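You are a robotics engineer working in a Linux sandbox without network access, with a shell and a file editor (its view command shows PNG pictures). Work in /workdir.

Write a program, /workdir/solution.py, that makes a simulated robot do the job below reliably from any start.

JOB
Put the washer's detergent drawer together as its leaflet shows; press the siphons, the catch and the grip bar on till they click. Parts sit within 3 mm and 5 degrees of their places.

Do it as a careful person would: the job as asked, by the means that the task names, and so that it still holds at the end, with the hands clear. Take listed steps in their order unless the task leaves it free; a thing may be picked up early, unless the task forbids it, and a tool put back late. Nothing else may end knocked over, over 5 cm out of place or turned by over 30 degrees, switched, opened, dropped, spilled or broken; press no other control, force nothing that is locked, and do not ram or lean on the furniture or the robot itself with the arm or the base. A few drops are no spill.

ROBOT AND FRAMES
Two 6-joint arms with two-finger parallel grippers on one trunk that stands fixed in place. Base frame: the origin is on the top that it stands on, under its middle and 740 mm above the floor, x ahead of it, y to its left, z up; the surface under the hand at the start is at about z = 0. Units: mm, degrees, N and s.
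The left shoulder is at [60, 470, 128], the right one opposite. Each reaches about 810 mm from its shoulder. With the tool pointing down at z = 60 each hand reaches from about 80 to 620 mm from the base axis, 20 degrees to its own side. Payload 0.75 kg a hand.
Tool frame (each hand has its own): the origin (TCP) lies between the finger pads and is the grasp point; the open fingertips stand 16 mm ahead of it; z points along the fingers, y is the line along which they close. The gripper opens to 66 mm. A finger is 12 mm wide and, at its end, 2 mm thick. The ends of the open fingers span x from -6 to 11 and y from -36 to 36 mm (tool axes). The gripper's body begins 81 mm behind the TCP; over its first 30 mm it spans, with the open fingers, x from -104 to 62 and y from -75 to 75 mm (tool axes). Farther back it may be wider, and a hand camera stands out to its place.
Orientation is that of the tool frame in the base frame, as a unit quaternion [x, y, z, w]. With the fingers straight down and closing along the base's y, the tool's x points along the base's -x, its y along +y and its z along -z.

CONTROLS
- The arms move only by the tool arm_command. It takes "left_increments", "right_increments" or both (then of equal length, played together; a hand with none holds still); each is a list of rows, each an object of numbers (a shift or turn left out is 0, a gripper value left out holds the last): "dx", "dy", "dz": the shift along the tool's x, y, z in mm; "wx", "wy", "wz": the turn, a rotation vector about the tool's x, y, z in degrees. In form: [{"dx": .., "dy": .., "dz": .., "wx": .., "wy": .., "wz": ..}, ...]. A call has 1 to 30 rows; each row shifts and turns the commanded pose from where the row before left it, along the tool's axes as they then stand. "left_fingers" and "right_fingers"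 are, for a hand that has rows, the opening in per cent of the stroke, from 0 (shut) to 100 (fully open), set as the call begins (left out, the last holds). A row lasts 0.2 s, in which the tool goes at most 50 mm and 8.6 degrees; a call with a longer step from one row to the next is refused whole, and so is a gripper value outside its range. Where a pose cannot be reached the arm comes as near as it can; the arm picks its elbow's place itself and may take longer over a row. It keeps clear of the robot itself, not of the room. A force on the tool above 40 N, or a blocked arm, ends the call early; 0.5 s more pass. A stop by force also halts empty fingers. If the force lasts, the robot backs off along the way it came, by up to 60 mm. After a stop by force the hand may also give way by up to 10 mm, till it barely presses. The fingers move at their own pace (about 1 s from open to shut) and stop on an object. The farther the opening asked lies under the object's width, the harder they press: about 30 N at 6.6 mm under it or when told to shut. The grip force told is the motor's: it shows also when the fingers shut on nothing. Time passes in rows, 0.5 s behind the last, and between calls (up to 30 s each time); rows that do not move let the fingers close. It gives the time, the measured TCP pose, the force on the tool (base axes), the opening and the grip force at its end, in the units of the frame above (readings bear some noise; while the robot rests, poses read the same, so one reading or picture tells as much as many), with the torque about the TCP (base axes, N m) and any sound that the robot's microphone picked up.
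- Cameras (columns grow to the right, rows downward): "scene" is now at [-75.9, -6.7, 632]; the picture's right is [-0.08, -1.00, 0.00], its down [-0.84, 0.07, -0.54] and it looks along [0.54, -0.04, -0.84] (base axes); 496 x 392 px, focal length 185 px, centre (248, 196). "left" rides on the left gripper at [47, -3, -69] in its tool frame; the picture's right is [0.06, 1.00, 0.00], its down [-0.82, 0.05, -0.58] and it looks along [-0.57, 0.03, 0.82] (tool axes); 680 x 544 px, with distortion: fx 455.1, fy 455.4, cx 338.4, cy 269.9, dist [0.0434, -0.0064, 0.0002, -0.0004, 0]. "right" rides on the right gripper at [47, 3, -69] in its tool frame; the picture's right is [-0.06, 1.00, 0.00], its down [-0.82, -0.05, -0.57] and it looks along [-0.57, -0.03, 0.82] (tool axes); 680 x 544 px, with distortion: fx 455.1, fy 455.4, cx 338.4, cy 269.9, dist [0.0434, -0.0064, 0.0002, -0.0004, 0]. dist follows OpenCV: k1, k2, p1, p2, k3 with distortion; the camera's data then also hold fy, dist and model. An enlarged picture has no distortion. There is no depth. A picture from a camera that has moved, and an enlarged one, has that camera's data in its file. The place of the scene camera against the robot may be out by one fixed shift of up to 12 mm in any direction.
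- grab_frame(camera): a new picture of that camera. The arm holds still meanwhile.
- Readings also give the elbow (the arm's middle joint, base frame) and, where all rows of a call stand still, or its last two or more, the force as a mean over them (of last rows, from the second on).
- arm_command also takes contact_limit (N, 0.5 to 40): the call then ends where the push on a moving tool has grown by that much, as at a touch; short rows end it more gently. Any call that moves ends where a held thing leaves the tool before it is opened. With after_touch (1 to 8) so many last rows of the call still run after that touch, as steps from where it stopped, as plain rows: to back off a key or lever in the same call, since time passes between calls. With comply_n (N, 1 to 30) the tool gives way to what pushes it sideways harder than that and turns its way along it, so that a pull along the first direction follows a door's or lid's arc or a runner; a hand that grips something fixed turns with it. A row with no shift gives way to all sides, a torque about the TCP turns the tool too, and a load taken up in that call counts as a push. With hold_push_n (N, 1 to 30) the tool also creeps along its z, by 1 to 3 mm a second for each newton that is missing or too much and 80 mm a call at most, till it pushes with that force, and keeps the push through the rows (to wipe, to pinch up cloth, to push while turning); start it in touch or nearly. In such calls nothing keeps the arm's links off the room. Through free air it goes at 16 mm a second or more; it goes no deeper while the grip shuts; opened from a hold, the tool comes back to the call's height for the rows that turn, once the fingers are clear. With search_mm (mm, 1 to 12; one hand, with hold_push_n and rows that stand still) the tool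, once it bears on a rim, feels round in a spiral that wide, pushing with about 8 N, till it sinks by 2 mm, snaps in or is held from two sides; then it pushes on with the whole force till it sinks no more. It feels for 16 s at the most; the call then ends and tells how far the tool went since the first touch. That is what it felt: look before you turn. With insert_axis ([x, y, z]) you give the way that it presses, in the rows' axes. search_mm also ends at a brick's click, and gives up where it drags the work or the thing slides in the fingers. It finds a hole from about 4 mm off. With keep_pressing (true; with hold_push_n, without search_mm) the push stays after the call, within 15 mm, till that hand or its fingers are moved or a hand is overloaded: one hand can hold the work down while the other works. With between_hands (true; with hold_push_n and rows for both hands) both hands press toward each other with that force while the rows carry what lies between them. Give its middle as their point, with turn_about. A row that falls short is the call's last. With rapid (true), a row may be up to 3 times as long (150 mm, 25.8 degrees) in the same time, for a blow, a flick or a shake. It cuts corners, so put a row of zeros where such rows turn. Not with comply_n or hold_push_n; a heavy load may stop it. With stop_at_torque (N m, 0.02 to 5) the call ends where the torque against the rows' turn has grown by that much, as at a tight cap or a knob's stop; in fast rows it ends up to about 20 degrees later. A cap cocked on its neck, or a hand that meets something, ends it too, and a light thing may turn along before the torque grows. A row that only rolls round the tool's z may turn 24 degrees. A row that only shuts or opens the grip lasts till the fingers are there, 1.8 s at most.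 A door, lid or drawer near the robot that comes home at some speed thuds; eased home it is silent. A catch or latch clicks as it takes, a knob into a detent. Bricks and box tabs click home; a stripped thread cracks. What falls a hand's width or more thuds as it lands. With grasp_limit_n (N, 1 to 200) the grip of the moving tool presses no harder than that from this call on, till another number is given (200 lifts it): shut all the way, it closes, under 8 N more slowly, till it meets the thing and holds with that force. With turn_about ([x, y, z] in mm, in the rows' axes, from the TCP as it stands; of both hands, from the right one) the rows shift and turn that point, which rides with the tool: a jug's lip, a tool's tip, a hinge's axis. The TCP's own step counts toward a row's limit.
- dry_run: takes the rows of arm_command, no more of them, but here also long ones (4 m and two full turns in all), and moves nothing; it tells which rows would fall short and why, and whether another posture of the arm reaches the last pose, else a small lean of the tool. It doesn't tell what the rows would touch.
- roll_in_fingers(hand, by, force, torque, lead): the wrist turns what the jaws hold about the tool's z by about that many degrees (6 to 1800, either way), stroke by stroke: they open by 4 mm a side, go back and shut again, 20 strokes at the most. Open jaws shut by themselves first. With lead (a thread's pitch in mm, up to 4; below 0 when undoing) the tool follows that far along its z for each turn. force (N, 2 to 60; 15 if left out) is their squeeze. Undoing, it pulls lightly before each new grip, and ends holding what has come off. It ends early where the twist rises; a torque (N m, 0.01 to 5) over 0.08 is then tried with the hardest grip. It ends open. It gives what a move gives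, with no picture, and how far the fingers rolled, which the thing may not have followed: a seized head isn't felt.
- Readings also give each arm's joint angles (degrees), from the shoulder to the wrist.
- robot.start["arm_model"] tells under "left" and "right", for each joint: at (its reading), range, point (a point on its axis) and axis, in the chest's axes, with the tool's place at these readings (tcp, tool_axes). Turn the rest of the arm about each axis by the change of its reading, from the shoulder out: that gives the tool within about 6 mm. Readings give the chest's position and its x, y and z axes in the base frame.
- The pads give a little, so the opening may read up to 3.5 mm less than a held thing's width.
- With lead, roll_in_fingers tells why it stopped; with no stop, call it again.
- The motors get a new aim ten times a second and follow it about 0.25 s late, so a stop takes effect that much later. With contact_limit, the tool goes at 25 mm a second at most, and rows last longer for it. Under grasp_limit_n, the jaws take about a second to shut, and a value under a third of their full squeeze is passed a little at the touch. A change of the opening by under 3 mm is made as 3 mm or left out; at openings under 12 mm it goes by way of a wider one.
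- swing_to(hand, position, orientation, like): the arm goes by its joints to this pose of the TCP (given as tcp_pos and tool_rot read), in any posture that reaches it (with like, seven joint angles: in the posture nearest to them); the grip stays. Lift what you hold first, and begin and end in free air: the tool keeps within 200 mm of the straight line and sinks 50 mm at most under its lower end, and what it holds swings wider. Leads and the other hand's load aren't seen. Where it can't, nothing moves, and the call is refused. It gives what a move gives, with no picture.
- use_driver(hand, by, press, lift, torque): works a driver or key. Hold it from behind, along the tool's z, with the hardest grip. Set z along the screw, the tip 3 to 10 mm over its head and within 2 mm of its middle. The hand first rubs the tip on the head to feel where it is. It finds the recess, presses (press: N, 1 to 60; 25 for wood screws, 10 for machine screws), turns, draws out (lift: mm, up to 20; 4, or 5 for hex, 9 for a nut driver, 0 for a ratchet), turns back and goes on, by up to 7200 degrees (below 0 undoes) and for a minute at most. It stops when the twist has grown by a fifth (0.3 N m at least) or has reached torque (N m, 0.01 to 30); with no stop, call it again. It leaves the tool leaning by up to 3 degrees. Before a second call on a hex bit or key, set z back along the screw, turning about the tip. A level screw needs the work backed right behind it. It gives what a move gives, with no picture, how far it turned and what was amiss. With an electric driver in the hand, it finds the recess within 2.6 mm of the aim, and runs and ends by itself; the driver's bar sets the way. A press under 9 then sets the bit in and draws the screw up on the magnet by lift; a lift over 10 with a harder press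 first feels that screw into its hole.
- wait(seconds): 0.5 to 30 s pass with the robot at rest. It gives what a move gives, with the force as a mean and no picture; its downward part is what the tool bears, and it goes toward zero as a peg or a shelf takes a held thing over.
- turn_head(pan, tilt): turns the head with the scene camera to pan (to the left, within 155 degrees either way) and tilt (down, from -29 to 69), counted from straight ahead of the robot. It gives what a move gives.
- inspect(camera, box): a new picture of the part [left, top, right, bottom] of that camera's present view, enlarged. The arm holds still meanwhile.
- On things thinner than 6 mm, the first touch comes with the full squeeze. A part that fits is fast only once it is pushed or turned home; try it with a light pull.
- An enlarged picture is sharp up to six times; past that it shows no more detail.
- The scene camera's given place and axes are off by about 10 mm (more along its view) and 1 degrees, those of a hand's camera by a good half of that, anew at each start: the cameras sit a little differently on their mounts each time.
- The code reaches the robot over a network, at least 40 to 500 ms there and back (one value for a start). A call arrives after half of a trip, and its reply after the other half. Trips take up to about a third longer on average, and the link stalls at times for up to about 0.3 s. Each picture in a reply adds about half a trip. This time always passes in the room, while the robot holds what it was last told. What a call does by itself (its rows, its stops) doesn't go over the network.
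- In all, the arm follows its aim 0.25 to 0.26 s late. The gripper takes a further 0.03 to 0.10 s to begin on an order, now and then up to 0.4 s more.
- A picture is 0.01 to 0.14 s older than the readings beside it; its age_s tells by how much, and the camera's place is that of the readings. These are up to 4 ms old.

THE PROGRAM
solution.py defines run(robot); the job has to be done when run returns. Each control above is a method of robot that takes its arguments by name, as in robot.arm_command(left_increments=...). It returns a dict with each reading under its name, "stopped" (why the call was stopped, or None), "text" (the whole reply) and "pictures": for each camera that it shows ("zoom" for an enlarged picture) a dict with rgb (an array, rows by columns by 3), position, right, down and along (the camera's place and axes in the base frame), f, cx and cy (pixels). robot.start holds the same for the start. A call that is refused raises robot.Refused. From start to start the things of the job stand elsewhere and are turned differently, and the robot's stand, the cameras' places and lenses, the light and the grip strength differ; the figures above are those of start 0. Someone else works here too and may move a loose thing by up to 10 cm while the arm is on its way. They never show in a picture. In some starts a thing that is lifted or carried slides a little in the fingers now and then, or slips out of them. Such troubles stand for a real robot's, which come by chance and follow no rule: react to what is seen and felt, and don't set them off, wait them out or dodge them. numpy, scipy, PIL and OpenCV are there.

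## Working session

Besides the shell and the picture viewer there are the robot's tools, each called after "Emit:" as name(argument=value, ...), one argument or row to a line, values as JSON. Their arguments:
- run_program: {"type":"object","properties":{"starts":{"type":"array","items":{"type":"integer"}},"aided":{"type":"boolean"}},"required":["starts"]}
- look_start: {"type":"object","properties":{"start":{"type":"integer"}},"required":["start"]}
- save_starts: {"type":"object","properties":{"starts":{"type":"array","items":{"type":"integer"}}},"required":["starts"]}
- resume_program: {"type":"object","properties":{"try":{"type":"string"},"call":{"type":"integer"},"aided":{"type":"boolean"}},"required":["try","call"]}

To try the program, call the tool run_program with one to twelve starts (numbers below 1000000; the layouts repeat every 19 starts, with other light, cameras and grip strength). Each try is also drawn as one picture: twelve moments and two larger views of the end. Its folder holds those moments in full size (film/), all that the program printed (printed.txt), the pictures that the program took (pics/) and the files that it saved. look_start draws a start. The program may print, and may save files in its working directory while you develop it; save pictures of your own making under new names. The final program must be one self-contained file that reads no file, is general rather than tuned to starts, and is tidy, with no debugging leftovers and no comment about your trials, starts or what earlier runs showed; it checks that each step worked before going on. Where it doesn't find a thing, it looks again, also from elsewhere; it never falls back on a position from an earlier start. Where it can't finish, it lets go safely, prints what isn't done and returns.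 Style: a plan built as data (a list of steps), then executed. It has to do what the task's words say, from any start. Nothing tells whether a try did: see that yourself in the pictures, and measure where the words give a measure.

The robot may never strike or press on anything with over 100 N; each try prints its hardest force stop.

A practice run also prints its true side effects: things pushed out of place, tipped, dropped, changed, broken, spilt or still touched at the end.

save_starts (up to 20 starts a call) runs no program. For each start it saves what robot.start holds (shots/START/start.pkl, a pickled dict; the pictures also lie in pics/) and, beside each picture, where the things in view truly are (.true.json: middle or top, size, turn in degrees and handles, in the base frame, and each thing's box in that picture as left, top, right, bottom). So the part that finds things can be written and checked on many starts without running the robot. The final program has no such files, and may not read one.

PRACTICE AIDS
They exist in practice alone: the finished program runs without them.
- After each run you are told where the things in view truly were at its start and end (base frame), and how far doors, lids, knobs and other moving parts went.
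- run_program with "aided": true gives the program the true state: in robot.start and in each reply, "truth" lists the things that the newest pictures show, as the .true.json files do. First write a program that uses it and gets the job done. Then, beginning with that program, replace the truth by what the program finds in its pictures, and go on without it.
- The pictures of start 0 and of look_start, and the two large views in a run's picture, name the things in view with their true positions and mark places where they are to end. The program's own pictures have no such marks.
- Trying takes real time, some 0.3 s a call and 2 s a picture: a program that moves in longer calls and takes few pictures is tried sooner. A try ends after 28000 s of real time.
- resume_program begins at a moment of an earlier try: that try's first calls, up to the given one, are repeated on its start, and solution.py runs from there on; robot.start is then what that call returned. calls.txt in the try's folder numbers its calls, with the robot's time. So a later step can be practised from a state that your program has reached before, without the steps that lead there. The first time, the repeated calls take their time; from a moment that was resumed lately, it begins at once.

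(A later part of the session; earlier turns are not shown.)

```bash
cd /workdir; cat dev/g_bench.py
```

```text
# ---------------------------------------------------------------- the bench: what is where, and free ways

# Survey views of the left hand (the right one's are mirrored): target, distance, azimuth, elevation.
BODY_VIEWS = (((-20, 20, 40), 380, -45, 55), ((-20, 20, 40), 330, 0, 60), ((-20, 20, 40), 330, -90, 50),
              ((-20, 60, 40), 300, 30, 70))
AREA_VIEWS = (((50, 330, 10), 400, 55, 60), ((50, 330, 10), 440, 0, 65), ((50, 330, 10), 420, -60, 62),
              ((-170, 100, 10), 400, -70, 70))
SPARE_VIEWS = (((-150, 320, 10), 380, -30, 70), ((150, 400, 10), 380, 10, 60), ((-200, 0, 10), 380, -100, 70),
               ((0, 480, 10), 380, 30, 70), ((110, 100, 10), 330, -20, 60), ((0, 0, 30), 300, -60, 72))
CRUISE = 55.0
# Changes of the joints that take a hand up, or up and in toward its shoulder.
ESCAPES = np.array([(0, shoulder_, elbow, 0, wrist, 0) for shoulder_, elbow, wrist in (
    (-8, 0, 0), (-16, 0, 0), (-28, 0, 0), (-12, 10, 2), (-24, 16, 8))], float)


def gaze(target, distance, azimuth, elevation):
    """The pose of a hand's camera that looks at a target with the hand above it."""
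    along, right = rot_z(azimuth) @ rot_y(elevation) @ X, rot_z(azimuth) @ Y
    return frame(target - distance * along, np.stack([right, np.cross(along, right), along], 1))


def clearance(points, radii, things, room=40.0):
    """How far these spheres stay from the things, if that is less than `room`."""
    low, high = (points - radii[:, None]).min(0), (points + radii[:, None]).max(0)
    for thing in things:
        corners = apply(thing.pose, thing.shape.bounds.corners)
        if (corners.min(0) - high).max() < room and (low - corners.max(0)).max() < room:
            local = apply(inv(thing.pose), points)
            near = np.maximum(thing.shape.low - local, local - thing.shape.high).max(1) - radii < room
            if near.any():
                room = min(room, (thing.shape.distance(local[near]) - radii[near]).min())
    return room


def intersect(part, pose, other):
    """Whether a part in this pose would take up much the same space as another."""
    return np.mean(other.shape.bounds.distance(apply(inv(other.pose) @ pose, part.shape.skin(10))) < 0) > 0.25


def insight(view, thing, others):
    """What a picture tells about a thing's pose, as the inverse of a covariance."""
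    found = view.samples(thing, others, 12, 300)
    if len(found) < 4:
        return np.zeros((6, 6))
    _, normals, shown = view.normals(thing.pose, found)
    points = apply(thing.pose, found[:, 0])
    gradient = view.gradient(points, normals)[0] * shown[:, None]
    rows = np.c_[gradient, np.radians(np.cross(points - thing.middle, gradient))]
    return rows.T @ rows


def vagueness(part, information):
    """How unsure a part's pose stays with this information, in square millimetres."""
    weights = np.r_[1, 1, 1, [np.radians(part.shape.radius) ** 2] * 3]
    return np.diag(np.linalg.inv(information + np.eye(6))) @ weights


class NoWay(Setback):
    """An arm can't get where it should, and hasn't moved."""


class Bench:
    """The two arms and the things round them. The world frame is the board's."""

    def __init__(self, robot):
        self.robot = robot
        self.arms = left, right = [Arm(robot, hand) for hand in SIDES]
        left.mate, right.mate = right, left
        self.parts = make_parts()
        self.board = Thing("board", board_shape(), pose=np.eye(4))
        self.body = Part("drawer body", body_shape(), "white", frame([0, 0, MAT_TOP]), score=1.0)
        self.leaflet = Thing("leaflet", leaflet_shape(), "any", frame([160, 10, 0], rot_y(30)))
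        self.table = Thing("table", GROUND, pose=np.eye(4))
        self.fixtures = [Thing("camera pole", Shape(rods=[rod(45, (0, 700))]), "any")] + [
            Thing("arm mount", Shape(rods=[rod(120, (0, 16), x, y), rod(62, (16, 180), x, y)]), "any")
            for x, y, _ in map(shoulder, SIDES)]
        self.chance = np.random.default_rng(0)
        self.origin = self.errand = None

    @property
    def things(self):
        things = self.board, self.body, self.leaflet, *self.fixtures, *self.parts.values()
        return [thing for thing in things if thing.pose is not None]

    @property
    def fitted(self):
        return [part for part in self.parts.values() if part.on_body is not None]

    def find(self, name):
        return self.parts.get(name, self.body)

    def place_fitted(self):
        """Takes the fitted parts along with the drawer body."""
        for part in self.fitted:
            part.pose = self.body.pose @ part.on_body

    def nearest_arm(self, point):
        return min(self.arms, key=lambda arm: norm(apply(arm.stand, shoulder(arm.hand)) - point))

    # ---- free ways

    def spheres(self, arm, joints):
        points, radii = arm.cloud(joints, arm.gap)
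        if arm.load:
            skin = apply(arm.tool(joints) @ arm.grip, arm.load.shape.skin(10))
            return np.r_[skin, points], np.r_[[2] * len(skin), radii]
        return points, radii

    def room(self, arm, joints):
        """How far the arm and its load would stay from all things."""
        others = [thing for thing in self.things if thing is not arm.load] + [self.table]
        return clearance(*self.spheres(arm, joints), others)

    def apart(self, arm, joints, mate_joints=None):
        """How far the arm and its load would stay from the other arm."""
        clouds = self.spheres(arm, joints), self.spheres(arm.mate, arm.mate.joints if mate_joints is None else mate_joints)
        (own, own_radii), (other, other_radii) = ([np.r_[part[:-20:8], part[-20:]] for part in cloud] for cloud in clouds)
        return (cdist(own, other) - own_radii[:, None] - other_radii).min() - 20

    def route(self, arm, goal):
        """Waypoints to these joint angles that keep clear of things and of the other arm, and high enough
        to pass over a part that has been moved unseen; None if there are none."""
        def margin(joints):
            height = self.spheres(arm, joints)[0][:, 2].min()
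            return np.array([min(self.room(arm, joints), self.apart(arm, joints)), height - CRUISE])

        @cache
        def clear(start, end, wanted):
            start, end = np.array(start), np.array(end)
            length = norm(arm.tool(start)[:3, 3] - arm.tool(end)[:3, 3]) + 2.5 * norm(end - start)
            for share in sorted(np.linspace(0, 1, 2 + int(length / wanted)), key=lambda share: abs(share - 0.5)):
                joints = start + share * (end - start)
                least = np.minimum(*(room - 1 + wanted / 45 * norm(joints - place) for place, room in ends))
                if (margin(joints) < np.minimum(least, wanted)).any():
                    return False
            return True

        start = arm.joints
        ends = [(place, margin(place)) for place in (start, goal)]
        if ends[1][1][0] < 2:
            return None
        outs, ins = ([[]] + [[place + escape] for escape in ESCAPES] for place in (start, goal))
        ways = sorted((out + in_ for out in outs for in_ in ins),
                      key=lambda way: np.linalg.norm(np.diff([start, *way, goal], axis=0), axis=1).sum() + 4 * len(way))
        detours = [arm.home] + [(start + goal) / 2 + ESCAPES[1] + self.chance.normal(0, 18, 6) for _ in range(30)]
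        ways += [outs[self.chance.integers(1, len(outs))] + [detour] + ins[1] for detour in detours]
        for wanted, way in itertools.product((28, 12), ways):
            way = [np.clip(joints, JOINT_LOW, JOINT_HIGH) for joints in way]
            if all(clear(tuple(a), tuple(b), wanted) for a, b in zip([start] + way, way + [goal])):
                return way + [goal]
        return None

    def move(self, arm, goal):
        way = self.route(arm, goal)
        if way is None and goal is not arm.home and not arm.mate.load:
            self.park(arm.mate)
            way = self.route(arm, goal)
        if way is None:
            raise NoWay(f"no free way for the {arm.hand} arm")
        for joints in way:
            arm.travel(joints)

    def park(self, arm):
        if norm(arm.joints - arm.home) > 10:
            self.move(arm, arm.home)

    # ---- looking

    def view(self, arm, joints, picture=None):
        """The view of that arm's camera; without a picture it only tells what would be in sight."""
        camera = arm.tool(joints) @ arm.mount
        screens = [Screen(apply(inv(arm.mount), piece), 3) for piece in hand_pieces(arm.gap)[:4]]
        pieces = arm.hulls(joints)[-2:] + arm.mate.hulls(arm.mate.joints)
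        screens += [Screen(apply(inv(camera), piece), 2.5) for piece in pieces]
        return View(picture or arm.lens, camera, screens, arm.balance)

    def photograph(self, arm, points=None):
        """A picture of all that the camera sees, or enlarged on these points, and the joints it was taken at."""
        size = np.array(arm.lens["rgb"].shape[1::-1])
        low, high = np.zeros(2), size
        if points is not None:
            pixels = View(arm.lens, arm.tool() @ arm.mount, [], arm.balance).project(points)[0]
            half = size / 2 * np.clip((np.ptp(pixels, axis=0) / size).max() + 0.08, 0.3, 1)
            middle = np.clip((pixels.min(0) + pixels.max(0)) / 2, half, size - half)
            low, high = middle - half, middle + half
        picture = self.robot.inspect(camera=arm.hand, box=[int(side) for side in (*low, *high)])["pictures"]["zoom"]
        return picture, arm.joints_at(camera_pose(picture) @ inv(arm.told_mount))

    def fix(self, arm, picture, joints):
        """Places a picture by the board and the drawer body in it, and lets the arm learn from that."""
        view, landmarks = self.view(arm, joints, picture), [self.board, self.body]
        expected, covariance = view.pose, 2 * arm.camera_doubt(joints)
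        best, tries = (0.0, expected), [0] if len(arm.fixes) > 2 else [0, -14, 14, -28, 28]
        for distance in tries:
            view.pose = shifted(expected, expected[:3, 2] * distance)
            score = place_camera(view, landmarks, self.things, covariance).score(view)
            best = max(best, (score, view.pose), key=lambda entry: entry[0])
            if score > 0.82:
                break
        score, view.pose = best
        if score > (0.55 if len(arm.fixes) > 2 else 0.72):
            result = fit([(view, thing) for thing in landmarks], {view: (view.pose, doubt(20, 5))}, self.things, (4, 3))
            arm.learn(joints, view.pose, result.covariance[view])
        view.pose = best[1] if score > 0.55 else expected
        note("fix", view, landmarks, score=score, off=twist_between(expected, best[1]))
        return view

    def look(self, arm):
        return self.fix(arm, *self.photograph(arm))

    def take_post(self, arm, target, distance, azimuth, elevation):
        """Takes the camera to one of the survey's views; tells whether it could."""
        side = -SIDES[arm.hand]
        for flatter, closer in itertools.product((0, 8, 16), (0, 30, -30, 60)):
            camera = gaze(np.multiply(target, [1, side, 1]), distance - closer, side * azimuth, elevation - flatter)
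            joints = arm.solve(camera @ inv(arm.mount))
            if joints is not None and self.room(arm, joints) >= 30:
                self.move(arm, joints)
                return True
        return False

    def viewpoints(self, arm, target, distances, elevations, mate_ends=()):
        """The joint angles from which the arm's camera can look at a spot, keeping clear of the other arm
        at these angles of its joints."""
        found = []
        for distance, azimuth, elevation in itertools.product(distances, range(0, 360, 20), elevations):
            joints = arm.solve(gaze(target, distance, azimuth, elevation) @ inv(arm.mount))
            if joints is not None and self.room(arm, joints) > 25:
                if all(self.apart(arm, joints, place) > 15 for place in mate_ends):
                    found.append(joints)
        return found

    def insights(self, arm, posts, part):
        """What the camera would tell about the part's pose from each of these places."""
        views = [self.view(arm, joints) for joints in posts]
        for view in views:
            view.screens = view.screens if arm.mate.load else view.screens[:4]
        return [insight(view, part, self.things) for view in views]

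    def take_best(self, arm, posts, costs):
        """Goes to the cheapest of these places to which there is a free way."""
        costs = [cost * (1 + norm(joints - arm.joints) / 600) for joints, cost in zip(posts, costs)]
        for index in np.argsort(costs)[:8]:
            with suppress(NoWay):
                return self.move(arm, posts[index])
        raise NoWay(f"the {arm.hand} camera can't get a good view")

    # ---- finding things

    def set_stand(self, shift):
        """Takes it that the robot's base frame has its origin there."""
        stand = frame(shift * np.array([1, 1, 0]))
        for arm in self.arms:
            arm.stand = stand
        for fixture in self.fixtures:
            fixture.pose = stand

    def place_widely(self, view, landmarks, places, covariance):
        """Places a picture by the landmarks, from several guesses at the camera's shift. Returns the score."""
        best = 0.0, view.pose
        for place in places:
            view.pose = shifted(view.told, np.r_[place, 0])
            score = place_camera(view, landmarks, landmarks + self.fitted, covariance).score(view)
            best = max(best, (score, view.pose), key=lambda entry: entry[0])
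            if score > 0.8:
                break
        score, view.pose = best
        return score

    def get_bearings(self):
        """Takes the arms aside and finds the board: roughly with the scene camera, then with a hand's."""
        for arm in self.arms:
            arm.resume()
            arm.travel(np.where(np.arange(6) == 0, arm.joints, arm.home))
            arm.travel(arm.home)
        picture = self.robot.grab_frame(camera="scene")["pictures"]["scene"]
        view, landmarks = View(picture, camera_pose(picture), [], np.ones(3)), [self.board, self.body]
        self.place_widely(view, landmarks, itertools.product((-300, -370, -440), (-80, 0, 80)), doubt(35, 1.5))
        pixel, by_size = view.project(self.body.middle)[0], view.middle - view.told[:3, 3]
        view.pose = view.told
        self.set_stand((by_size + self.body.middle - view.ground(pixel, self.body.middle[2])) / 2)
        for arm, post in itertools.product(self.arms, BODY_VIEWS):
            if self.take_post(arm, *post):
                picture, joints = self.photograph(arm)
                view = self.view(arm, joints, picture)
                score = self.place_widely(view, landmarks, itertools.product((0, 55, -55), repeat=2), doubt(25, 4))
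                note("bearings", view, [self.board, self.body], score=score, stand=arm.stand[:2, 3], shift=view.middle - view.told[:3, 3])
                if score > 0.58:
                    return self.set_stand(arm.stand[:3, 3] + view.middle - view.told[:3, 3])
        raise Setback("the drawer body is nowhere to be seen")

    def find_body(self):
        """Finds the drawer body afresh with the camera of a free hand."""
        places = sorted(itertools.product((0, 45, -45, 90, -90), repeat=2), key=norm)[:21]
        for arm, post in itertools.product(self.arms, BODY_VIEWS):
            if not arm.load and self.take_post(arm, *post):
                picture, joints = self.photograph(arm)
                view = self.view(arm, joints, picture)
                self.body.score = self.place_widely(view, [self.body], places, doubt(22, 4))
                note("body", view, [self.body], score=self.body.score, shift=view.middle - view.told[:3, 3])
                if self.body.score > 0.55:
                    seen = view.told @ inv(view.pose) @ self.body.pose
                    self.body.pose = frame([*seen[:2, 3], MAT_TOP], rot_z(rotvec(seen)[2]))
                    return self.place_fitted()
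        raise Setback("the drawer body is nowhere to be seen")

    def calibrate(self, arm):
        """Measures the camera's mount, its colour cast and the arm's errors on views of the drawer body,
        and finds the leaflet in them."""
        shots = [self.photograph(arm) for post in BODY_VIEWS if self.take_post(arm, *post)]
        arm.mount, score = find_mount([picture for picture, _ in shots], arm.told_mount, arm.gap)
        note("mount", score=score, off=twist_between(np.eye(4), inv(arm.told_mount) @ arm.mount))
        if score < 0.6:
            arm.mount = arm.told_mount
            raise Setback(f"the {arm.hand} camera doesn't make out its fingers")
        views = []
        for picture, joints in shots:
            self.whiten(arm, self.view(arm, joints, picture))
            views.append(self.fix(arm, picture, joints))
            self.whiten(arm, views[-1])
        if len(arm.fixes) < 3:
            raise Setback(f"the {arm.hand} camera doesn't find the drawer body")
        starts = [shifted(self.leaflet.pose, y * Y) for y in range(-40, 41, 10)]
        best_fit(views, self.leaflet, self.things, starts, (self.leaflet.pose, doubt((0.05, 40, 0.05), 0.02)))
        note("leaflet", at=self.leaflet.pose[:3, 3])

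    def whiten(self, arm, view):
        """Sets the camera's white balance by the drawer body."""
        shown = view.silhouette(self.body.shape, self.body.pose) & (1 - view.robot_mask())
        pixels = view.smooth[shown > 0] / view.balance
        pixels = pixels[pixels[:, 2] > np.median(pixels[:, 2])]
        arm.balance = 175 / np.percentile(pixels, 40, axis=0)

    def scan(self, view, parts):
        """Looks for loose parts in a picture, and keeps for each the best find so far."""
        for part in parts:
            score, pose = search([view], part, self.things)
            rivals = [other for other in self.parts.values() if other is not part and other.pose is not None
                      and pose is not None and intersect(part, pose, other)]
            if score > max(part.score, 0.58, *(other.score for other in rivals)):
                part.pose, part.score, part.sightings = pose, score, [view]
                for other in rivals:
                    other.lose()
        note("scan", view, [p for p in parts if p.pose is not None])
        view.forget()

    def survey(self):
        self.get_bearings()
        for name, (x, y) in RACKS.items():
            self.parts[name].pose, self.parts[name].score = frame([x, y, BOARD_TOP], rot_z(90 if y else 0)), 0.7
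        loose = [part for part in self.parts.values() if part.name not in RACKS]
        for arm in self.arms:
            self.calibrate(arm)
            for post in AREA_VIEWS:
                if self.take_post(arm, *post):
                    self.scan(self.look(arm), loose)
            self.park(arm)

    def hunt(self, part):
        """Goes through the survey's views and further ones, those next to where the part was last made
        out first, till it is found."""
        posts = [(arm, post) for arm in self.arms for post in AREA_VIEWS + SPARE_VIEWS]
        posts.sort(key=lambda entry: norm(np.multiply(entry[1][0], [1, -SIDES[entry[0].hand], 1]) - part.last_seen))
        for arm, post in posts:
            if part.score < 0.66 and self.take_post(arm, *post):
                self.scan(self.look(arm), [part])
        if part.pose is None:
            raise Setback(f"the {part.name} is nowhere to be seen")

    def look_closely(self, part, views, spoilt):
        """A picture of a part that adds most to these views, and is taken from elsewhere than the spoilt ones."""
        arm, distance = self.nearest_arm(part.middle), max(190, 2.4 * part.shape.radius)
        posts = self.viewpoints(arm, part.middle, (distance, distance + 70), (42, 56, 70))
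        known, costs = sum(insight(view, part, self.things) for view in views), []
        for joints, more in zip(posts, self.insights(arm, posts, part)):
            sight = (arm.tool(joints) @ arm.mount)[:3, 3] - part.middle
            likeness = sum(ramp(angle_between(sight, eye - part.middle), 60, 15) for eye in spoilt)
            costs.append(vagueness(part, known + more) * (1 + 8 * likeness))
        self.take_best(arm, posts, costs)
        return self.look(arm)

    def locate(self, part):
        """Looks at a loose part from close by till two views agree on its pose."""
        views, spoilt, doubts = [], [], 0
        if part.pose is not None:
            part.last_seen = part.middle
        for _ in range(9):
            if part.pose is None:
                self.hunt(part)
            view = self.look_closely(part, views, spoilt)
            score, pose = search(views + [view], part, self.things, True)
            if score < 0.62 and views:
                alone = search([view], part, self.things, True)
                if alone[0] > 0.62:
                    views, (score, pose) = [], alone
            note("locate", view, [Part("", part.shape, part.colour, pose)] * (pose is not None), score=score, moved=pose is not None and twist_between(part.pose, pose, part.middle), at=part.middle)
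            if score > 0.58:
                views, doubts = views + [view], 0
                part.pose, part.score, part.sightings = pose, score, views
                if len(views) > 1 and score > 0.66 or len(views) > 2:
                    return
            else:
                spoilt, doubts = spoilt + [view.middle], doubts + 1
                if doubts > 2 or score < 0.3:
                    views, doubts = [], 0
                    part.lose()
        raise Setback(f"the {part.name} can't be made out")
```

```bash
cd /workdir; cat dev/h_grasp.py dev/j_plan.py
```

```text
# ---------------------------------------------------------------- choosing grasps

STANDOFF, LIFT, RISE, REGRASP_COST = 60.0, 45.0, 28.0, 5.0
SPOTS = [(x, side * y) for x in (-120, -60, 0, 60) for y in (215, 280, 345, 490) for side in SIGNS]
SPOTS += [(-240, y) for y in range(-200, 201, 100)]


@dataclass
class Access:
    """How an arm takes or leaves a part: the part's pose, the tool's pose in it, the fingers' opening,
    how cramped the hand is there, whether the pose is the part's seat, and how many more tries it is worth."""
    arm: Arm
    pose: np.ndarray
    grasp: np.ndarray
    width: float
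    opening: float = 0.0
    tightness: float = np.inf
    final: bool = False
    tries: int = 2

    @property
    def tool(self):
        return self.pose @ self.grasp


def backed(tool, distance):
    return tool @ frame([0, 0, -distance])


def hand_room(tool, gap, things):
    points, radii = hand_cloud(round(gap))
    return clearance(apply(tool, points), radii, things, 10.0)


def strain(arm, tools, rise):
    """How awkward each of these tool poses is for the arm; infinite if it can't come, stay and go."""
    joints, able = arm.reach(tools, 20)
    above, able_above = arm.reach(shifted(tools, rise * UP), 10)
    able &= able_above & arm.reach(backed(tools, STANDOFF), 10)[1]
    elbow = 0.5 * (joints[..., 2] + above[..., 2])
    cost = (2 * (1 + tools[..., 2, 2]) + 2.5 * ramp(elbow, 70, 35) + ramp(joints[..., 4], 35, 14)
            + ramp(abs(joints[..., 5]), 130, 170) + ramp(abs(joints[..., 3]), 60, 120))
    return np.where(able & (tools[..., 2, 2] < -0.45), cost, np.inf)


class Planner:
    """Finds a grasp that takes a part to its seat, or the first of a few with stops to regrasp between."""

    def __init__(self, bench, part, slack):
        """The fingertips may brush the ground as if it lay lower by `slack`."""
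        self.bench, self.part, self.slack = bench, part, slack
        self.others = [thing for thing in bench.things if thing not in (part, bench.board)]
        self.others += [Thing("", thing.shape, pose=frame(-slack * UP)) for thing in (bench.board, bench.table)]
        self.grasps, itself = [], [Thing("", part.shape, pose=np.eye(4))]
        for grasp, width, penalty in part.grasps:
            rooms = [hand_room(grasp @ frame(off), width + 1.5, itself) for off in ((0, 0, 0), (2, 0, 2), (-2, 0, 2))]
            if rooms[0] > -1:
                self.grasps.append((grasp, width, penalty + 1.2 * (min(rooms) < -1)))
        self.twins = np.array([frame(axes=rot_z(turn)) for turn in part.turns])
        self.poses, self.costs, self.checked = [], [], {}

    def add(self, pose, rise=LIFT):
        """Adds a pose of the part, with a hopeful cost for each arm, grasp and twin of the pose."""
        tools = pose @ self.twins @ np.array([grasp for grasp, _, _ in self.grasps])[:, None]
        corners = np.array([np.concatenate(hand_pieces(width + 9)) for _, width, _ in self.grasps])
        lowest = (tools[..., 2, :3] @ corners.transpose(0, 2, 1)).min(-1) + tools[..., 2, 3]
        penalty = np.array([[penalty] for _, _, penalty in self.grasps])
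        usable = lowest > apply(pose, self.part.shape.corners)[:, 2].min() - 2 - self.slack
        penalty = np.where(usable & ((penalty < REGRASP_ONLY) | (len(self.poses) != 1)), penalty, np.inf)
        penalty += [[0.8 * sum(np.allclose(grasp, other) for other in self.part.tried)] for grasp, _, _ in self.grasps]
        self.poses.append(pose)
        self.costs.append(np.concatenate([strain(arm, tools, rise) + penalty for arm in self.bench.arms]))

    def access(self, index, hold, twin):
        """The access with the widest opening that has room; its tightness is infinite if none has."""
        grasp, width, _ = self.grasps[hold % len(self.grasps)]
        arm = self.bench.arms[hold // len(self.grasps)]
        way = Access(arm, self.poses[index] @ self.twins[twin], grasp, width, final=index == 1)
        things, shut = self.others + [Thing("", self.part.shape, pose=way.pose)], hand_room(way.tool, width, self.others)
        for wider in (22, 14, 9) if shut > 0.9 else ():
            way.opening = min(max(width + wider, 13), STROKE)
            rooms = list(itertools.takewhile(lambda room: room > min(2, wider / 10), (
                hand_room(backed(way.tool, back), way.opening, things) for back in (0, 12, 30))))
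            if len(rooms) == 3:
                spare = min(hand_room(backed(way.tool, STANDOFF), STROKE, things),
                            hand_room(shifted(way.tool, 20 * UP), width, self.others))
                if spare > 3:
                    way.tightness = (22 - wider) / 10 + 1.5 * ramp(min(shut, *rooms), 4, 1) + 2 * ramp(spare, 10, 3)
                break
        return way

    def free(self, pose):
        """Whether the ground is level and clear all round the part in this pose."""
        points = apply(pose, self.part.shape.bounds.skin(10)) * [1, 1, 0]
        points = np.concatenate([points + 14 * side for side in (X, -X, Y, -Y)])
        ground = ground_height(points)
        return np.ptp(ground) == 0 and clearance(points + (ground[0] + 6.5) * UP, 0 * ground, self.others) > 4

    def stops(self):
        """Poses in which the part could be set down: near its way, and between the arms."""
        part, found = self.part, []
        near = sorted(SPOTS, key=lambda spot: sum(norm(spot - pose[:2, 3]) for pose in self.poses))
        for up in part.stands:
            for yaw in range(0, 180 if up[2] > 0.99 and len(part.turns) > 1 else 360, 30):
                for spots, count in ((near, 3), (sorted(SPOTS, key=lambda spot: abs(spot[1])), 1)):
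                    found += itertools.islice(filter(self.free, (resting(part.shape, up, yaw, s) for s in spots)), count)
        return found

    def cheapest(self):
        """The cheapest chain of (pose, hold, twin) from the first pose to the second, as far as is known."""
        costs = np.array([cost.min(1) for cost in self.costs])
        ahead = [costs[1]]
        for _ in range(2 * (len(costs) > 2)):
            ahead.append((costs + (costs + ahead[-1]).min(1, keepdims=True)).min(0) + REGRASP_COST)
        totals = [(costs[0] + later).min() for later in ahead]
        level, index, chain = int(np.argmin(totals)), 0, []
        for level in range(level, -1, -1):
            hold = int((costs[index] + ahead[level]).argmin())
            after = int((costs[:, hold] + (costs + ahead[level - 1]).min(1)).argmin()) if level else 1
            chain += [(place, hold, int(self.costs[place][hold].argmin())) for place in (index, after)]
            index = after
        return min(totals), chain

    def plan(self, seat, rise):
        """Returns the access to take the part by and the one to leave it by, or None."""
        self.add(self.part.pose)
        self.add(seat, rise)
        while True:
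            total, chain = self.cheapest()
            unchecked = [link for link in chain if link not in self.checked]
            if total > 2 * REGRASP_COST and len(self.poses) == 2 and (stops := self.stops()):
                for stop in stops:
                    self.add(stop)
            elif total == np.inf:
                return None
            elif unchecked:
                index, hold, twin = link = unchecked[0]
                self.checked[link] = self.access(*link)
                self.costs[index][hold, twin] += self.checked[link].tightness
            else:
                return self.checked[chain[0]], self.checked[chain[1]]


def choose_grasp(bench, part, seat, rise):
    for slack in (0, 2.5, 5):
        if ways := Planner(bench, part, slack).plan(seat, rise):
            return ways
    raise Setback(f"no grasp takes the {part.name} to its place")


# ---------------------------------------------------------------- the plan

@dataclass(frozen=True)
class Step:
    """A part, what it goes on, its seat there, the heights over that seat of the edges that it has to
    get past, and whether it is pressed on till it clicks."""
    part: str
    host: str
    seat: tuple
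    lips: tuple
    clicks: bool = False


PLAN = [
    Step("long divider", "drawer body", (5, 0, 4), (48, 44)),
    Step("liquid flap", "drawer body", (-29.7, 45, 4), (48, 44)),
    Step("short divider", "drawer body", (-29.7, -45, 4), (48, 44)),
    Step("softener cup", "drawer body", (34.8, 68, 4), (48, 12)),
    Step("bleach cup", "drawer body", (34.8, -12, 4), (48, 12)),
    Step("softener siphon", "softener cup", (0, 0, 8.2), (30,), clicks=True),
    Step("bleach siphon", "bleach cup", (0, 0, 8.2), (30,), clicks=True),
    Step("release catch", "drawer body", (35, -85, 36), (12,), clicks=True),
    Step("front panel", "drawer body", (0, 144.5, 0), (52, 50)),
    Step("grip bar", "front panel", (0, 0, 66), (8,), clicks=True),
]
STEPS = {step.part: step for step in PLAN}
ATTEMPTS = 6


def fetch(bench, step):
    """Gets the step's part into a hand, held so that it can be fitted. Returns how it is to be left,
    or None if it turns out to sit in its place. A grip that has failed twice is given up for a new one."""
    part = bench.parts[step.part]
    for _ in range(5):
        if not any(arm.load for arm in bench.arms):
            bench.locate(part)
            if seated(bench, step):
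                return None
            seat = bench.find(step.host).pose @ frame(step.seat)
            bench.origin, bench.errand = choose_grasp(bench, part, seat, step.lips[0] + RISE)
            note("plan", part=part.name, hand=bench.origin.arm.hand, final=bench.errand.final, leans=[angle_between(w.tool[:3, 2], -UP) for w in (bench.origin, bench.errand)], width=bench.origin.width, joints=bench.origin.arm.solve(bench.errand.tool, 0))
            take(bench, part, bench.origin)
            if not engaged(bench, step):
                lift(bench, bench.origin.arm, LIFT)
        way = bench.errand
        if way.final and (way.tries > 0 or not part.stands):
            way.tries -= 1
            return way
        set_down(bench, bench.origin if way.final else way)
    raise Setback(f"the {part.name} can't be taken the right way")


def do_step(bench, step):
    if bench.body.score < 0.45:
        bench.find_body()
    part, way = bench.parts[step.part], fetch(bench, step)
    if way:
        Fitting(bench, step, way).carry_out()
    part.on_body = inv(bench.body.pose) @ part.pose


def recover(bench):
    """Gets both hands clear of the work after a setback."""
    for arm in sorted(bench.arms, key=lambda arm: arm.load is None):
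        with suppress(Setback):
            if bench.room(arm, arm.joints) < 8:
                arm.relax()
                lift(bench, arm, 15)
            if not arm.load and arm.gap < STROKE - 3:
                arm.set_gap(STROKE)


def persist(bench, action, *arguments):
    """Carries out an action, and takes it up afresh after each setback. Tells whether it was done."""
    for _ in range(ATTEMPTS):
        try:
            action(bench, *arguments)
            return True
        except (Setback, bench.robot.Refused, ValueError) as trouble:
            print(f"Setback: {trouble}.")
            note("SETBACK", why=trouble)
            recover(bench)
    return False


def withdraw(bench):
    """Puts what is still held back where it was taken from, and takes both arms aside."""
    if any(arm.load for arm in bench.arms):
        set_down(bench, bench.origin)
    for arm in sorted(bench.arms, key=lambda arm: -arm.tool()[2, 3]):
        bench.park(arm)


def run(robot):
    bench, steps = Bench(robot), list(PLAN)
    if persist(bench, Bench.survey):
        while steps and persist(bench, do_step, steps[0]):
            print(f"The {steps.pop(0).part} is in place.")
    persist(bench, withdraw)
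    print("Not done: " + ", ".join(step.part for step in steps) + "." if steps else "The drawer is put together.")
```

```bash
cd /workdir; cat dev/i_hands.py
```

```text
# ---------------------------------------------------------------- taking and leaving parts

FINGERTIPS = np.array([TIP + 8 * X, TIP - 8 * X])


def confirm(bench, arm, part):
    """Checks a loose part's pose once more from just above it; returns it as this arm has to aim for it."""
    view, expected, results = bench.look(arm), part.pose, []
    shifts = sweep(view, [part], bench.things, [np.eye(4)], 6 * view.f / norm(part.middle - view.middle))
    for part.pose in [expected] + [pan(view, part.middle, pixels) @ expected for _, pixels in shifts]:
        results.append((refine(part.sightings + [view], part, bench.things, doubt(2.5, 2), 3), part.pose))
    result, part.pose = max(results, key=lambda entry: entry[0].score(part) + entry[0].score(view))
    note("pregrasp", view, [part], score=result.score(view), all=result.score(part), colour=overlap(view, part, *colour_masks(view, part, bench.things)), n=result.counts.get((view, part)), moved=twist_between(expected, part.pose, part.middle), arm=twist_between(view.pose, arm.tool() @ arm.mount, part.middle)[:3])
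    if result.counts.get((view, part), 0) > 15 and result.score(view) < 0.45:
        part.pose = expected
        raise Setback(f"the {part.name} isn't where it was")
    return arm.tool() @ arm.mount @ inv(view.pose) @ part.pose


def take(bench, part, way):
    """Grips a loose part."""
    arm, part.pose = way.arm, way.pose
    part.tried.append(way.grasp)
    bench.park(arm.mate)
    bench.move(arm, arm.angles(backed(way.tool, STANDOFF)))
    way.pose = confirm(bench, arm, part)
    arm.set_gap(way.opening)
    for back, across, down in ((22, 1.5, 4), (0, 1.2, 1.5)):
        arm.glide(backed(way.tool, back))
        arm.settle(backed(way.tool, back), FINGERTIPS, across, down)
    reached = inv(arm.tool()) @ way.pose
    miss = twist_between(np.eye(4), inv(way.tool) @ arm.tool())
    arm.set_gap(0, 8)
    note("gripped", gap=arm.gap, width=way.width, miss=miss, after=twist_between(np.eye(4), inv(way.tool) @ arm.tool()))
    part.sightings = []
    if not max(0.8, way.width - 4) < arm.gap < way.width + 2.5:
        let_go(arm, max(way.opening, arm.gap + 8))
        raise Setback(f"the fingers didn't close on the {part.name} as they should")
    arm.load, arm.held_gap = part, arm.gap
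    arm.grip = arm.hold = between_pads(inv(way.grasp), reached)


def lift(bench, arm, least):
    """Takes the hand straight up by that much at least, and on till it is clear of all things."""
    goals = [shifted(arm.tool(), height * UP) for height in np.arange(least, 110, 10)]
    goals = [goal for goal in goals if arm.solve(goal, 5) is not None]
    if goals:
        arm.glide(next((goal for goal in goals if bench.room(arm, arm.solve(goal, 5)) > 8), goals[-1]), 7)


def let_go(arm, opening):
    """Opens the fingers and draws them back the way they point."""
    arm.load = None
    arm.relax()
    arm.set_gap(opening)
    arm.glide(backed(arm.tool(), 25), 5, 0)
    arm.glide(backed(arm.tool(), STANDOFF - 25))
    arm.set_gap(STROKE, 4)


def grip_doubt(arm, slide, swivel):
    """The covariance of a held part's pose, if it may have slid and swivelled so far between the pads."""
    tool = arm.tool()
    rates = carried(apply(tool, PADS), arm.load.middle) @ np.kron(np.eye(2), tool[:3, :3])
    return rates @ doubt((slide, 0.2, slide), (0.5, swivel, 0.3)) @ rates.T


def track(bench, arm, views, slide, swivel, cameras=()):
    """Finds what the arm holds in pictures, the first by its own camera. It may be off by so much between
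    the pads. If that fits poorly, other poses of that camera are tried, and a wide slide. Returns the score."""
    part, own, view = arm.load, views[0], views[-1]
    best = 0.0, part.pose, own.pose
    trials = [(own.pose, slide, swivel, 0), *((pose, slide, swivel, 0.04) for pose in cameras), (own.pose, 6, 20, 0.07)]
    for own.pose, slide, swivel, lead in trials:
        tool, steps = own.pose @ inv(arm.mount), int(swivel * np.radians(part.shape.radius) / 0.6)
        part.pose = expected = tool @ arm.hold
        covariance = grip_doubt(arm, slide, swivel) + doubt(0.2, 0.1)
        motions = [nudged(np.eye(4), np.r_[0, 0, 0, angle * tool[:3, 1]], apply(tool, PADS))
                   for angle in np.linspace(-2.5, 2.5, 2 * steps + 1) * swivel * (steps > 0)]
        reach = 2.5 * slide * view.f / norm(part.middle - view.middle) + 4
        starts = [pan(view, part.middle, pixels) @ motion @ expected
                  for motion, pixels in sweep(view, [part], bench.things, motions, reach)]
        starts = [tool @ between_pads(arm.hold, inv(tool) @ start) for start in starts]
        hops = [WALL * side * axis for axis in expected[:3, :3].T for side in SIGNS if abs(axis @ tool[:3, 1]) < 0.5]
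        score = best_fit(views, part, bench.things, [expected] + starts, (expected, covariance), hops)
        if lead: note("widetrack", score=score, before=best[0], moved=twist_between(expected, part.pose, part.middle))
        if score > best[0] + lead:
            best = score, part.pose, own.pose
        if score > 0.64:
            break
    score, part.pose, own.pose = best
    note("tracked", moved=twist_between(own.pose @ inv(arm.mount) @ arm.hold, part.pose, part.middle))
    arm.note_grip(own)
    return score


def set_down(bench, way):
    """Puts the held part down on a free spot, to take it again in another way."""
    arm, part = way.arm, way.arm.load
    bench.move(arm, arm.angles(shifted(way.tool, LIFT * UP)))
    picture, joints = bench.photograph(arm)
    track(bench, arm, [bench.view(arm, joints, picture)], 2.5, 5)
    goal = nearest_twin(part, way.pose, part.pose) @ inv(arm.grip)
    arm.glide(shifted(goal, 12 * UP))
    with suppress(Setback):
        arm.glide(goal, 2, 0)
    let_go(arm, way.opening)


# ---------------------------------------------------------------- fitting a part into its seat

# How far the drawer may slide on its mat from one look to the next.
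SLIDE = doubt((2.2, 2.2, 0.01), (0.01, 0.01, 0.7))


class Fitting:
    """Steers the part that an arm holds into its seat, while the other hand's camera watches."""

    def __init__(self, bench, step, way):
        self.bench, self.step, self.way = bench, step, way
        self.arm, self.part, self.host = way.arm, bench.parts[step.part], bench.find(step.host)
        corners = self.part.shape.bounds.corners
        self.feet = corners[corners[:, 2] == corners[:, 2].min()]
        self.views, self.priors = {}, {}

    @property
    def seat(self):
        return seat_of(self.bench, self.step)

    @property
    def miss(self):
        """From each of the part's lower corners to its place."""
        return apply(self.seat, self.feet) - apply(self.part.pose, self.feet)

    @property
    def height(self):
        return -self.miss[:, 2].min()

    @property
    def in_line(self):
        return np.abs(self.miss[:, :2]).max() < 4

    def goal(self, height):
        return shifted(self.seat, height * UP) @ inv(self.arm.grip)

    def sight(self, arm):
        """An enlarged picture of the part and its seat, placed by the drawer as that was last seen."""
        bench, corners, seat = self.bench, self.part.shape.bounds.corners, self.seat
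        around = seat[:3, 3] + block((-50, 50), (-50, 50), (45,))
        picture, joints = bench.photograph(arm, np.r_[apply(self.part.pose, corners), apply(seat, corners), around])
        view, own, earlier = bench.view(arm, joints, picture), arm.camera_doubt(joints), self.views.get(arm)
        if earlier is not None:
            change = min(1, 0.15 + norm(view.middle - earlier.middle) / 20) ** 2
            view.pose = blend(earlier.pose @ inv(earlier.told) @ view.told, view.told, change / 2)
            view.score, own = earlier.score, own * change
        expected, drawer, middle = view.pose, [bench.body] + bench.fitted, bench.body.middle
        slid = carried(middle, view.middle) @ SLIDE @ carried(middle, view.middle).T
        pairs = [(view, thing) for thing in drawer]
        score = fit(pairs, {view: (expected, 2 * own + slid)}, bench.things, (6, 4, 3)).score(view)
        if score < max(view.score - 0.04, 0.66):
            nearby, view.pose, away = view.pose, expected, unit((middle - view.middle) * [1, 1, 0])
            slides = [nudged(np.eye(4), np.r_[shift * away, yaw * UP], middle)
                      for shift in (-5, 0, 5) for yaw in (-2.4, -1.2, 0, 1.2, 2.4)]
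            farther = place_camera(view, drawer, bench.things, 2 * (own + slid), slides).score(view)
            score, view.pose = (farther, view.pose) if farther > score + 0.03 else (score, nearby)
        self.views[arm], self.priors[arm], view.score = view, (expected, own), score
        return view

    def look(self):
        """Takes a picture with each hand, and finds in them what the part goes on."""
        bench, body, host = self.bench, self.bench.body, self.host
        views = [self.sight(arm) for arm in (self.arm, self.arm.mate)]
        body.score = views[1].score
        note("sight", score=[v.score for v in views])
        if body.score < 0.45:
            for view in views: note("badsight", view, [body])
            raise Setback("the drawer body isn't where it was")
        if host is not body and fit_seated(views, host, bench.things, seat_of(bench, STEPS[host.name])) > 0.45:
            host.on_body = inv(body.pose) @ host.pose
        bench.place_fitted()
        return views

    def reconcile(self, prior, carrier):
        """Fits both cameras, the drawer, which may have slid, and the parts to the pictures at once.
        The part's expected pose is given in the frame of its carrier."""
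        bench, body = self.bench, self.bench.body
        hosts = {part: bench.find(STEPS[part.name].host) for part in bench.fitted}
        things = {part: (inv(host.pose) @ seat_of(bench, STEPS[part.name]), PLAY) for part, host in hosts.items()}
        things.update({body: (body.pose, SLIDE), self.part: prior})
        views = {view: self.priors[arm] for arm, view in self.views.items()}
        held = [self.part] * (carrier is not body)
        groups = [([thing for thing in things if thing not in held], (1.5, 3.5)), ([self.views[self.arm]] + held, (1.5, 3.5))]
        fit_widely(list(itertools.product(views, things)), {**views, **things}, bench.things,
                   {self.part: carrier, **hosts}, groups + [([part], (1.0,)) for part in hosts])
        for part in hosts:
            part.on_body = inv(body.pose) @ part.pose

    def see(self, slide=1.0, swivel=1.5):
        """Measures the held part against its seat; it may have moved between the pads by so much."""
        arm, views = self.arm, self.look()
        as_watcher_tells = views[1].pose @ inv(self.priors[arm.mate][0]) @ self.priors[arm][0]
        score = track(self.bench, arm, views, slide, swivel, [as_watcher_tells])
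        self.reconcile((inv(arm.mount) @ arm.hold, grip_doubt(arm, slide, swivel)), views[0])
        arm.note_grip(views[0])
        for v in views: note("track", v, [self.part, self.bench.body], score=score)
        note("  at", miss=self.miss[[0, 3]].ravel(), pressed=self.arm.tool()[2, 3] - self.arm.tool(self.arm.aim - self.arm.lag)[2, 3], force=self.arm.force[2])
        if score < 0.35:
            raise Setback(f"the {self.part.name} isn't seen in the hand")

    def post_watcher(self):
        """Takes the other hand's camera to where it adds most to the holding hand's own."""
        bench, arm, part = self.bench, self.arm, self.part
        now, distance = (arm.joints, part.pose), max(200, 2.2 * part.shape.radius)
        seated = arm.angles(self.goal(0)), self.seat
        posts = bench.viewpoints(arm.mate, (part.middle + apply(self.seat, part.shape.middle)) / 2,
                                 (distance, distance + 60), (24, 36, 50), (now[0], seated[0]))
        costs = np.zeros(len(posts))
        for (arm.joints, part.pose), weight in ((seated, 0.3), (now, 1)):
            own = 0.3 * bench.insights(arm, [arm.joints], part)[0]
            costs += [weight * vagueness(part, own + more) for more in bench.insights(arm.mate, posts, part)]
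        bench.take_best(arm.mate, posts, costs)

    def measure(self):
        """The first look at the held part over its seat."""
        self.post_watcher()
        self.see(2.5, 5)
        if back_to_front(list(self.views.values()), self.part, self.bench.things):
            self.way.tries = 0
            raise Setback(f"the {self.part.name} is held back to front")

    def feel(self, drop, sway, lever=0.0):
        """Goes down so far, swaying, and corrects what the part is off to the sides and tilted. A part that
        has turned in the fingers is tilted back further by `lever`, to bear on its high end."""
        arm, middle = self.arm, apply(self.part.pose, self.feet).mean(0)
        twist = twist_between(self.part.pose, shifted(self.seat, -self.miss[:, 2].mean() * UP), middle)
        closing = arm.tool()[:3, 1]
        tilt = 0.7 * twist[3:] * [1, 1, 0] + lever * (twist[3:] @ closing) * closing
        aside = nudged(np.eye(4), np.clip(0.7 * twist, -2, 2) * [1, 1, 0, 0, 0, 1], middle)
        onward = nudged(np.eye(4), np.r_[0, 0, -drop, np.clip(tilt, -2.5, 2.5)], middle)
        arm.wiggle(aside, onward, apply(arm.grip, self.feet), sway)

    def pass_lip(self, lip):
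        """Feels the part past an edge that lies so high over its seat; tells whether it went in."""
        stalls, lowest = 0, self.height
        while self.height > lip - 2.5:
            before, askew = self.height, np.ptp(self.miss[:, 2])
            if stalls > 3 or askew > 13:
                return False
            if askew > 3 and before - askew < lip:
                self.feel(np.clip(4 - askew / 2, 0, 2), swaying(2.2 + 0.3 * stalls, 26, (1, 1.5)), lever=0.9)
            elif before > lip + 8:
                self.feel(before - lip - 3, swaying(0.8, 6 + int(before - lip) // 3))
            else:
                self.feel(1.2 if stalls and before < lip + 2 else 3.5, swaying(1.6 + 0.4 * stalls, 26))
            self.see()
            touching = self.height - np.ptp(self.miss[:, 2]) < lip + 1.5
            stalls = stalls + (1 if touching else 0.5) if self.height > lowest - 0.8 else 0
            lowest = min(lowest, self.height)
        return self.in_line

    def insert(self):
        """Gets the part past all the edges on the way to its seat."""
        arm, top = self.arm, self.step.lips[0]
        self.bench.move(arm, arm.angles(shifted(self.way.tool, (top + RISE) * UP)))
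        arm.glide(self.goal(top + 16))
        self.measure()
        for _ in range(4):
            arm.glide(self.goal(top + 12), 3)
            arm.glide(self.goal(top + 3.5), 2)
            self.see()
            if all(self.pass_lip(lip) for lip in self.step.lips):
                return
            note("retry")
            arm.glide(shifted(arm.tool(), (top + 16 + self.miss[:, 2].max()) * UP), 4, 0)
            self.see()
        raise Setback(f"the {self.part.name} doesn't go in")

    def lower(self):
        """Takes the part down to its seat between the guides that it has entered."""
        for _ in range(4):
            lowest = -self.miss[:, 2].mean()
            if lowest < 1 or lowest < 3 and self.arm.force[2] > 9 or not self.in_line:
                break
            self.feel(lowest + 1, swaying(0.8, 6 + int(lowest / 3)))
            self.see()
        if not self.in_line or self.height > 8:
            raise Setback(f"the {self.part.name} doesn't go down to its seat")

    def press(self):
        """Takes the part down and presses it on till it clicks."""
        self.feel(self.height - 1, swaying(0.8, 6 + int(self.height / 3)))
        self.arm.press(self.part.middle)
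        self.part.clicked |= self.arm.clicked
        if not self.part.clicked:
            self.see(2.5, 4)
            if engaged(self.bench, self.step):
                let_go(self.arm, self.way.opening)
            raise Setback(f"the {self.part.name} doesn't click")

    def check(self):
        """Looks at the part with both cameras once it is let go. It is taken to sit in its seat unless the
        pictures bear out another pose better."""
        bench, part = self.bench, self.part
        views, seat = self.look(), self.seat
        starts = [part.pose] + [shifted(seat, height * UP) for height in (2, 4, 7)]
        loose = best_fit(views, part, bench.things, starts, (seat, doubt(3, 3))) - 0.06, part.pose
        snug = fit_seated(views, part, bench.things, seat), part.pose
        score, part.pose = max(loose, snug, key=lambda entry: entry[0])
        self.reconcile((inv(bench.body.pose) @ part.pose, PLAY), bench.body)
        note("check", views[0], [part, bench.body], score=score, loose=loose[0] - snug[0], off=twist_between(self.seat, part.pose, part.middle))
        note("check", views[1], [part, bench.body])
        if score < 0.45 or not seated(bench, self.step):
            raise Setback(f"the {part.name} isn't seen in its seat")

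    def carry_out(self):
        self.arm.clicked = False
        if engaged(self.bench, self.step):
            self.measure()
        else:
            self.part.clicked = False
            self.insert()
        if self.step.clicks:
            self.press()
        else:
            self.lower()
        let_go(self.arm, self.way.opening)
        self.check()


def seat_of(bench, step):
    """The pose in which the step's part is to end."""
    part = bench.parts[step.part]
    return nearest_twin(part, bench.find(step.host).pose @ frame(step.seat), part.pose)


def misfit(bench, step):
    """The twist by which the step's part, as last seen, is off its seat."""
    part = bench.parts[step.part]
    return twist_between(seat_of(bench, step), part.pose, part.middle)


def engaged(bench, step):
    """Whether the part is past all the edges on the way to its seat."""
    off = misfit(bench, step)
    return norm(off[:2]) < 4 and off[2] < step.lips[-1] - 2 and norm(off[3:]) < 8


def seated(bench, step):
    off = misfit(bench, step)
    return bench.parts[step.part].clicked == step.clicks and np.abs(off[:3]).max() < 3 and norm(off[3:]) < 4.5
```

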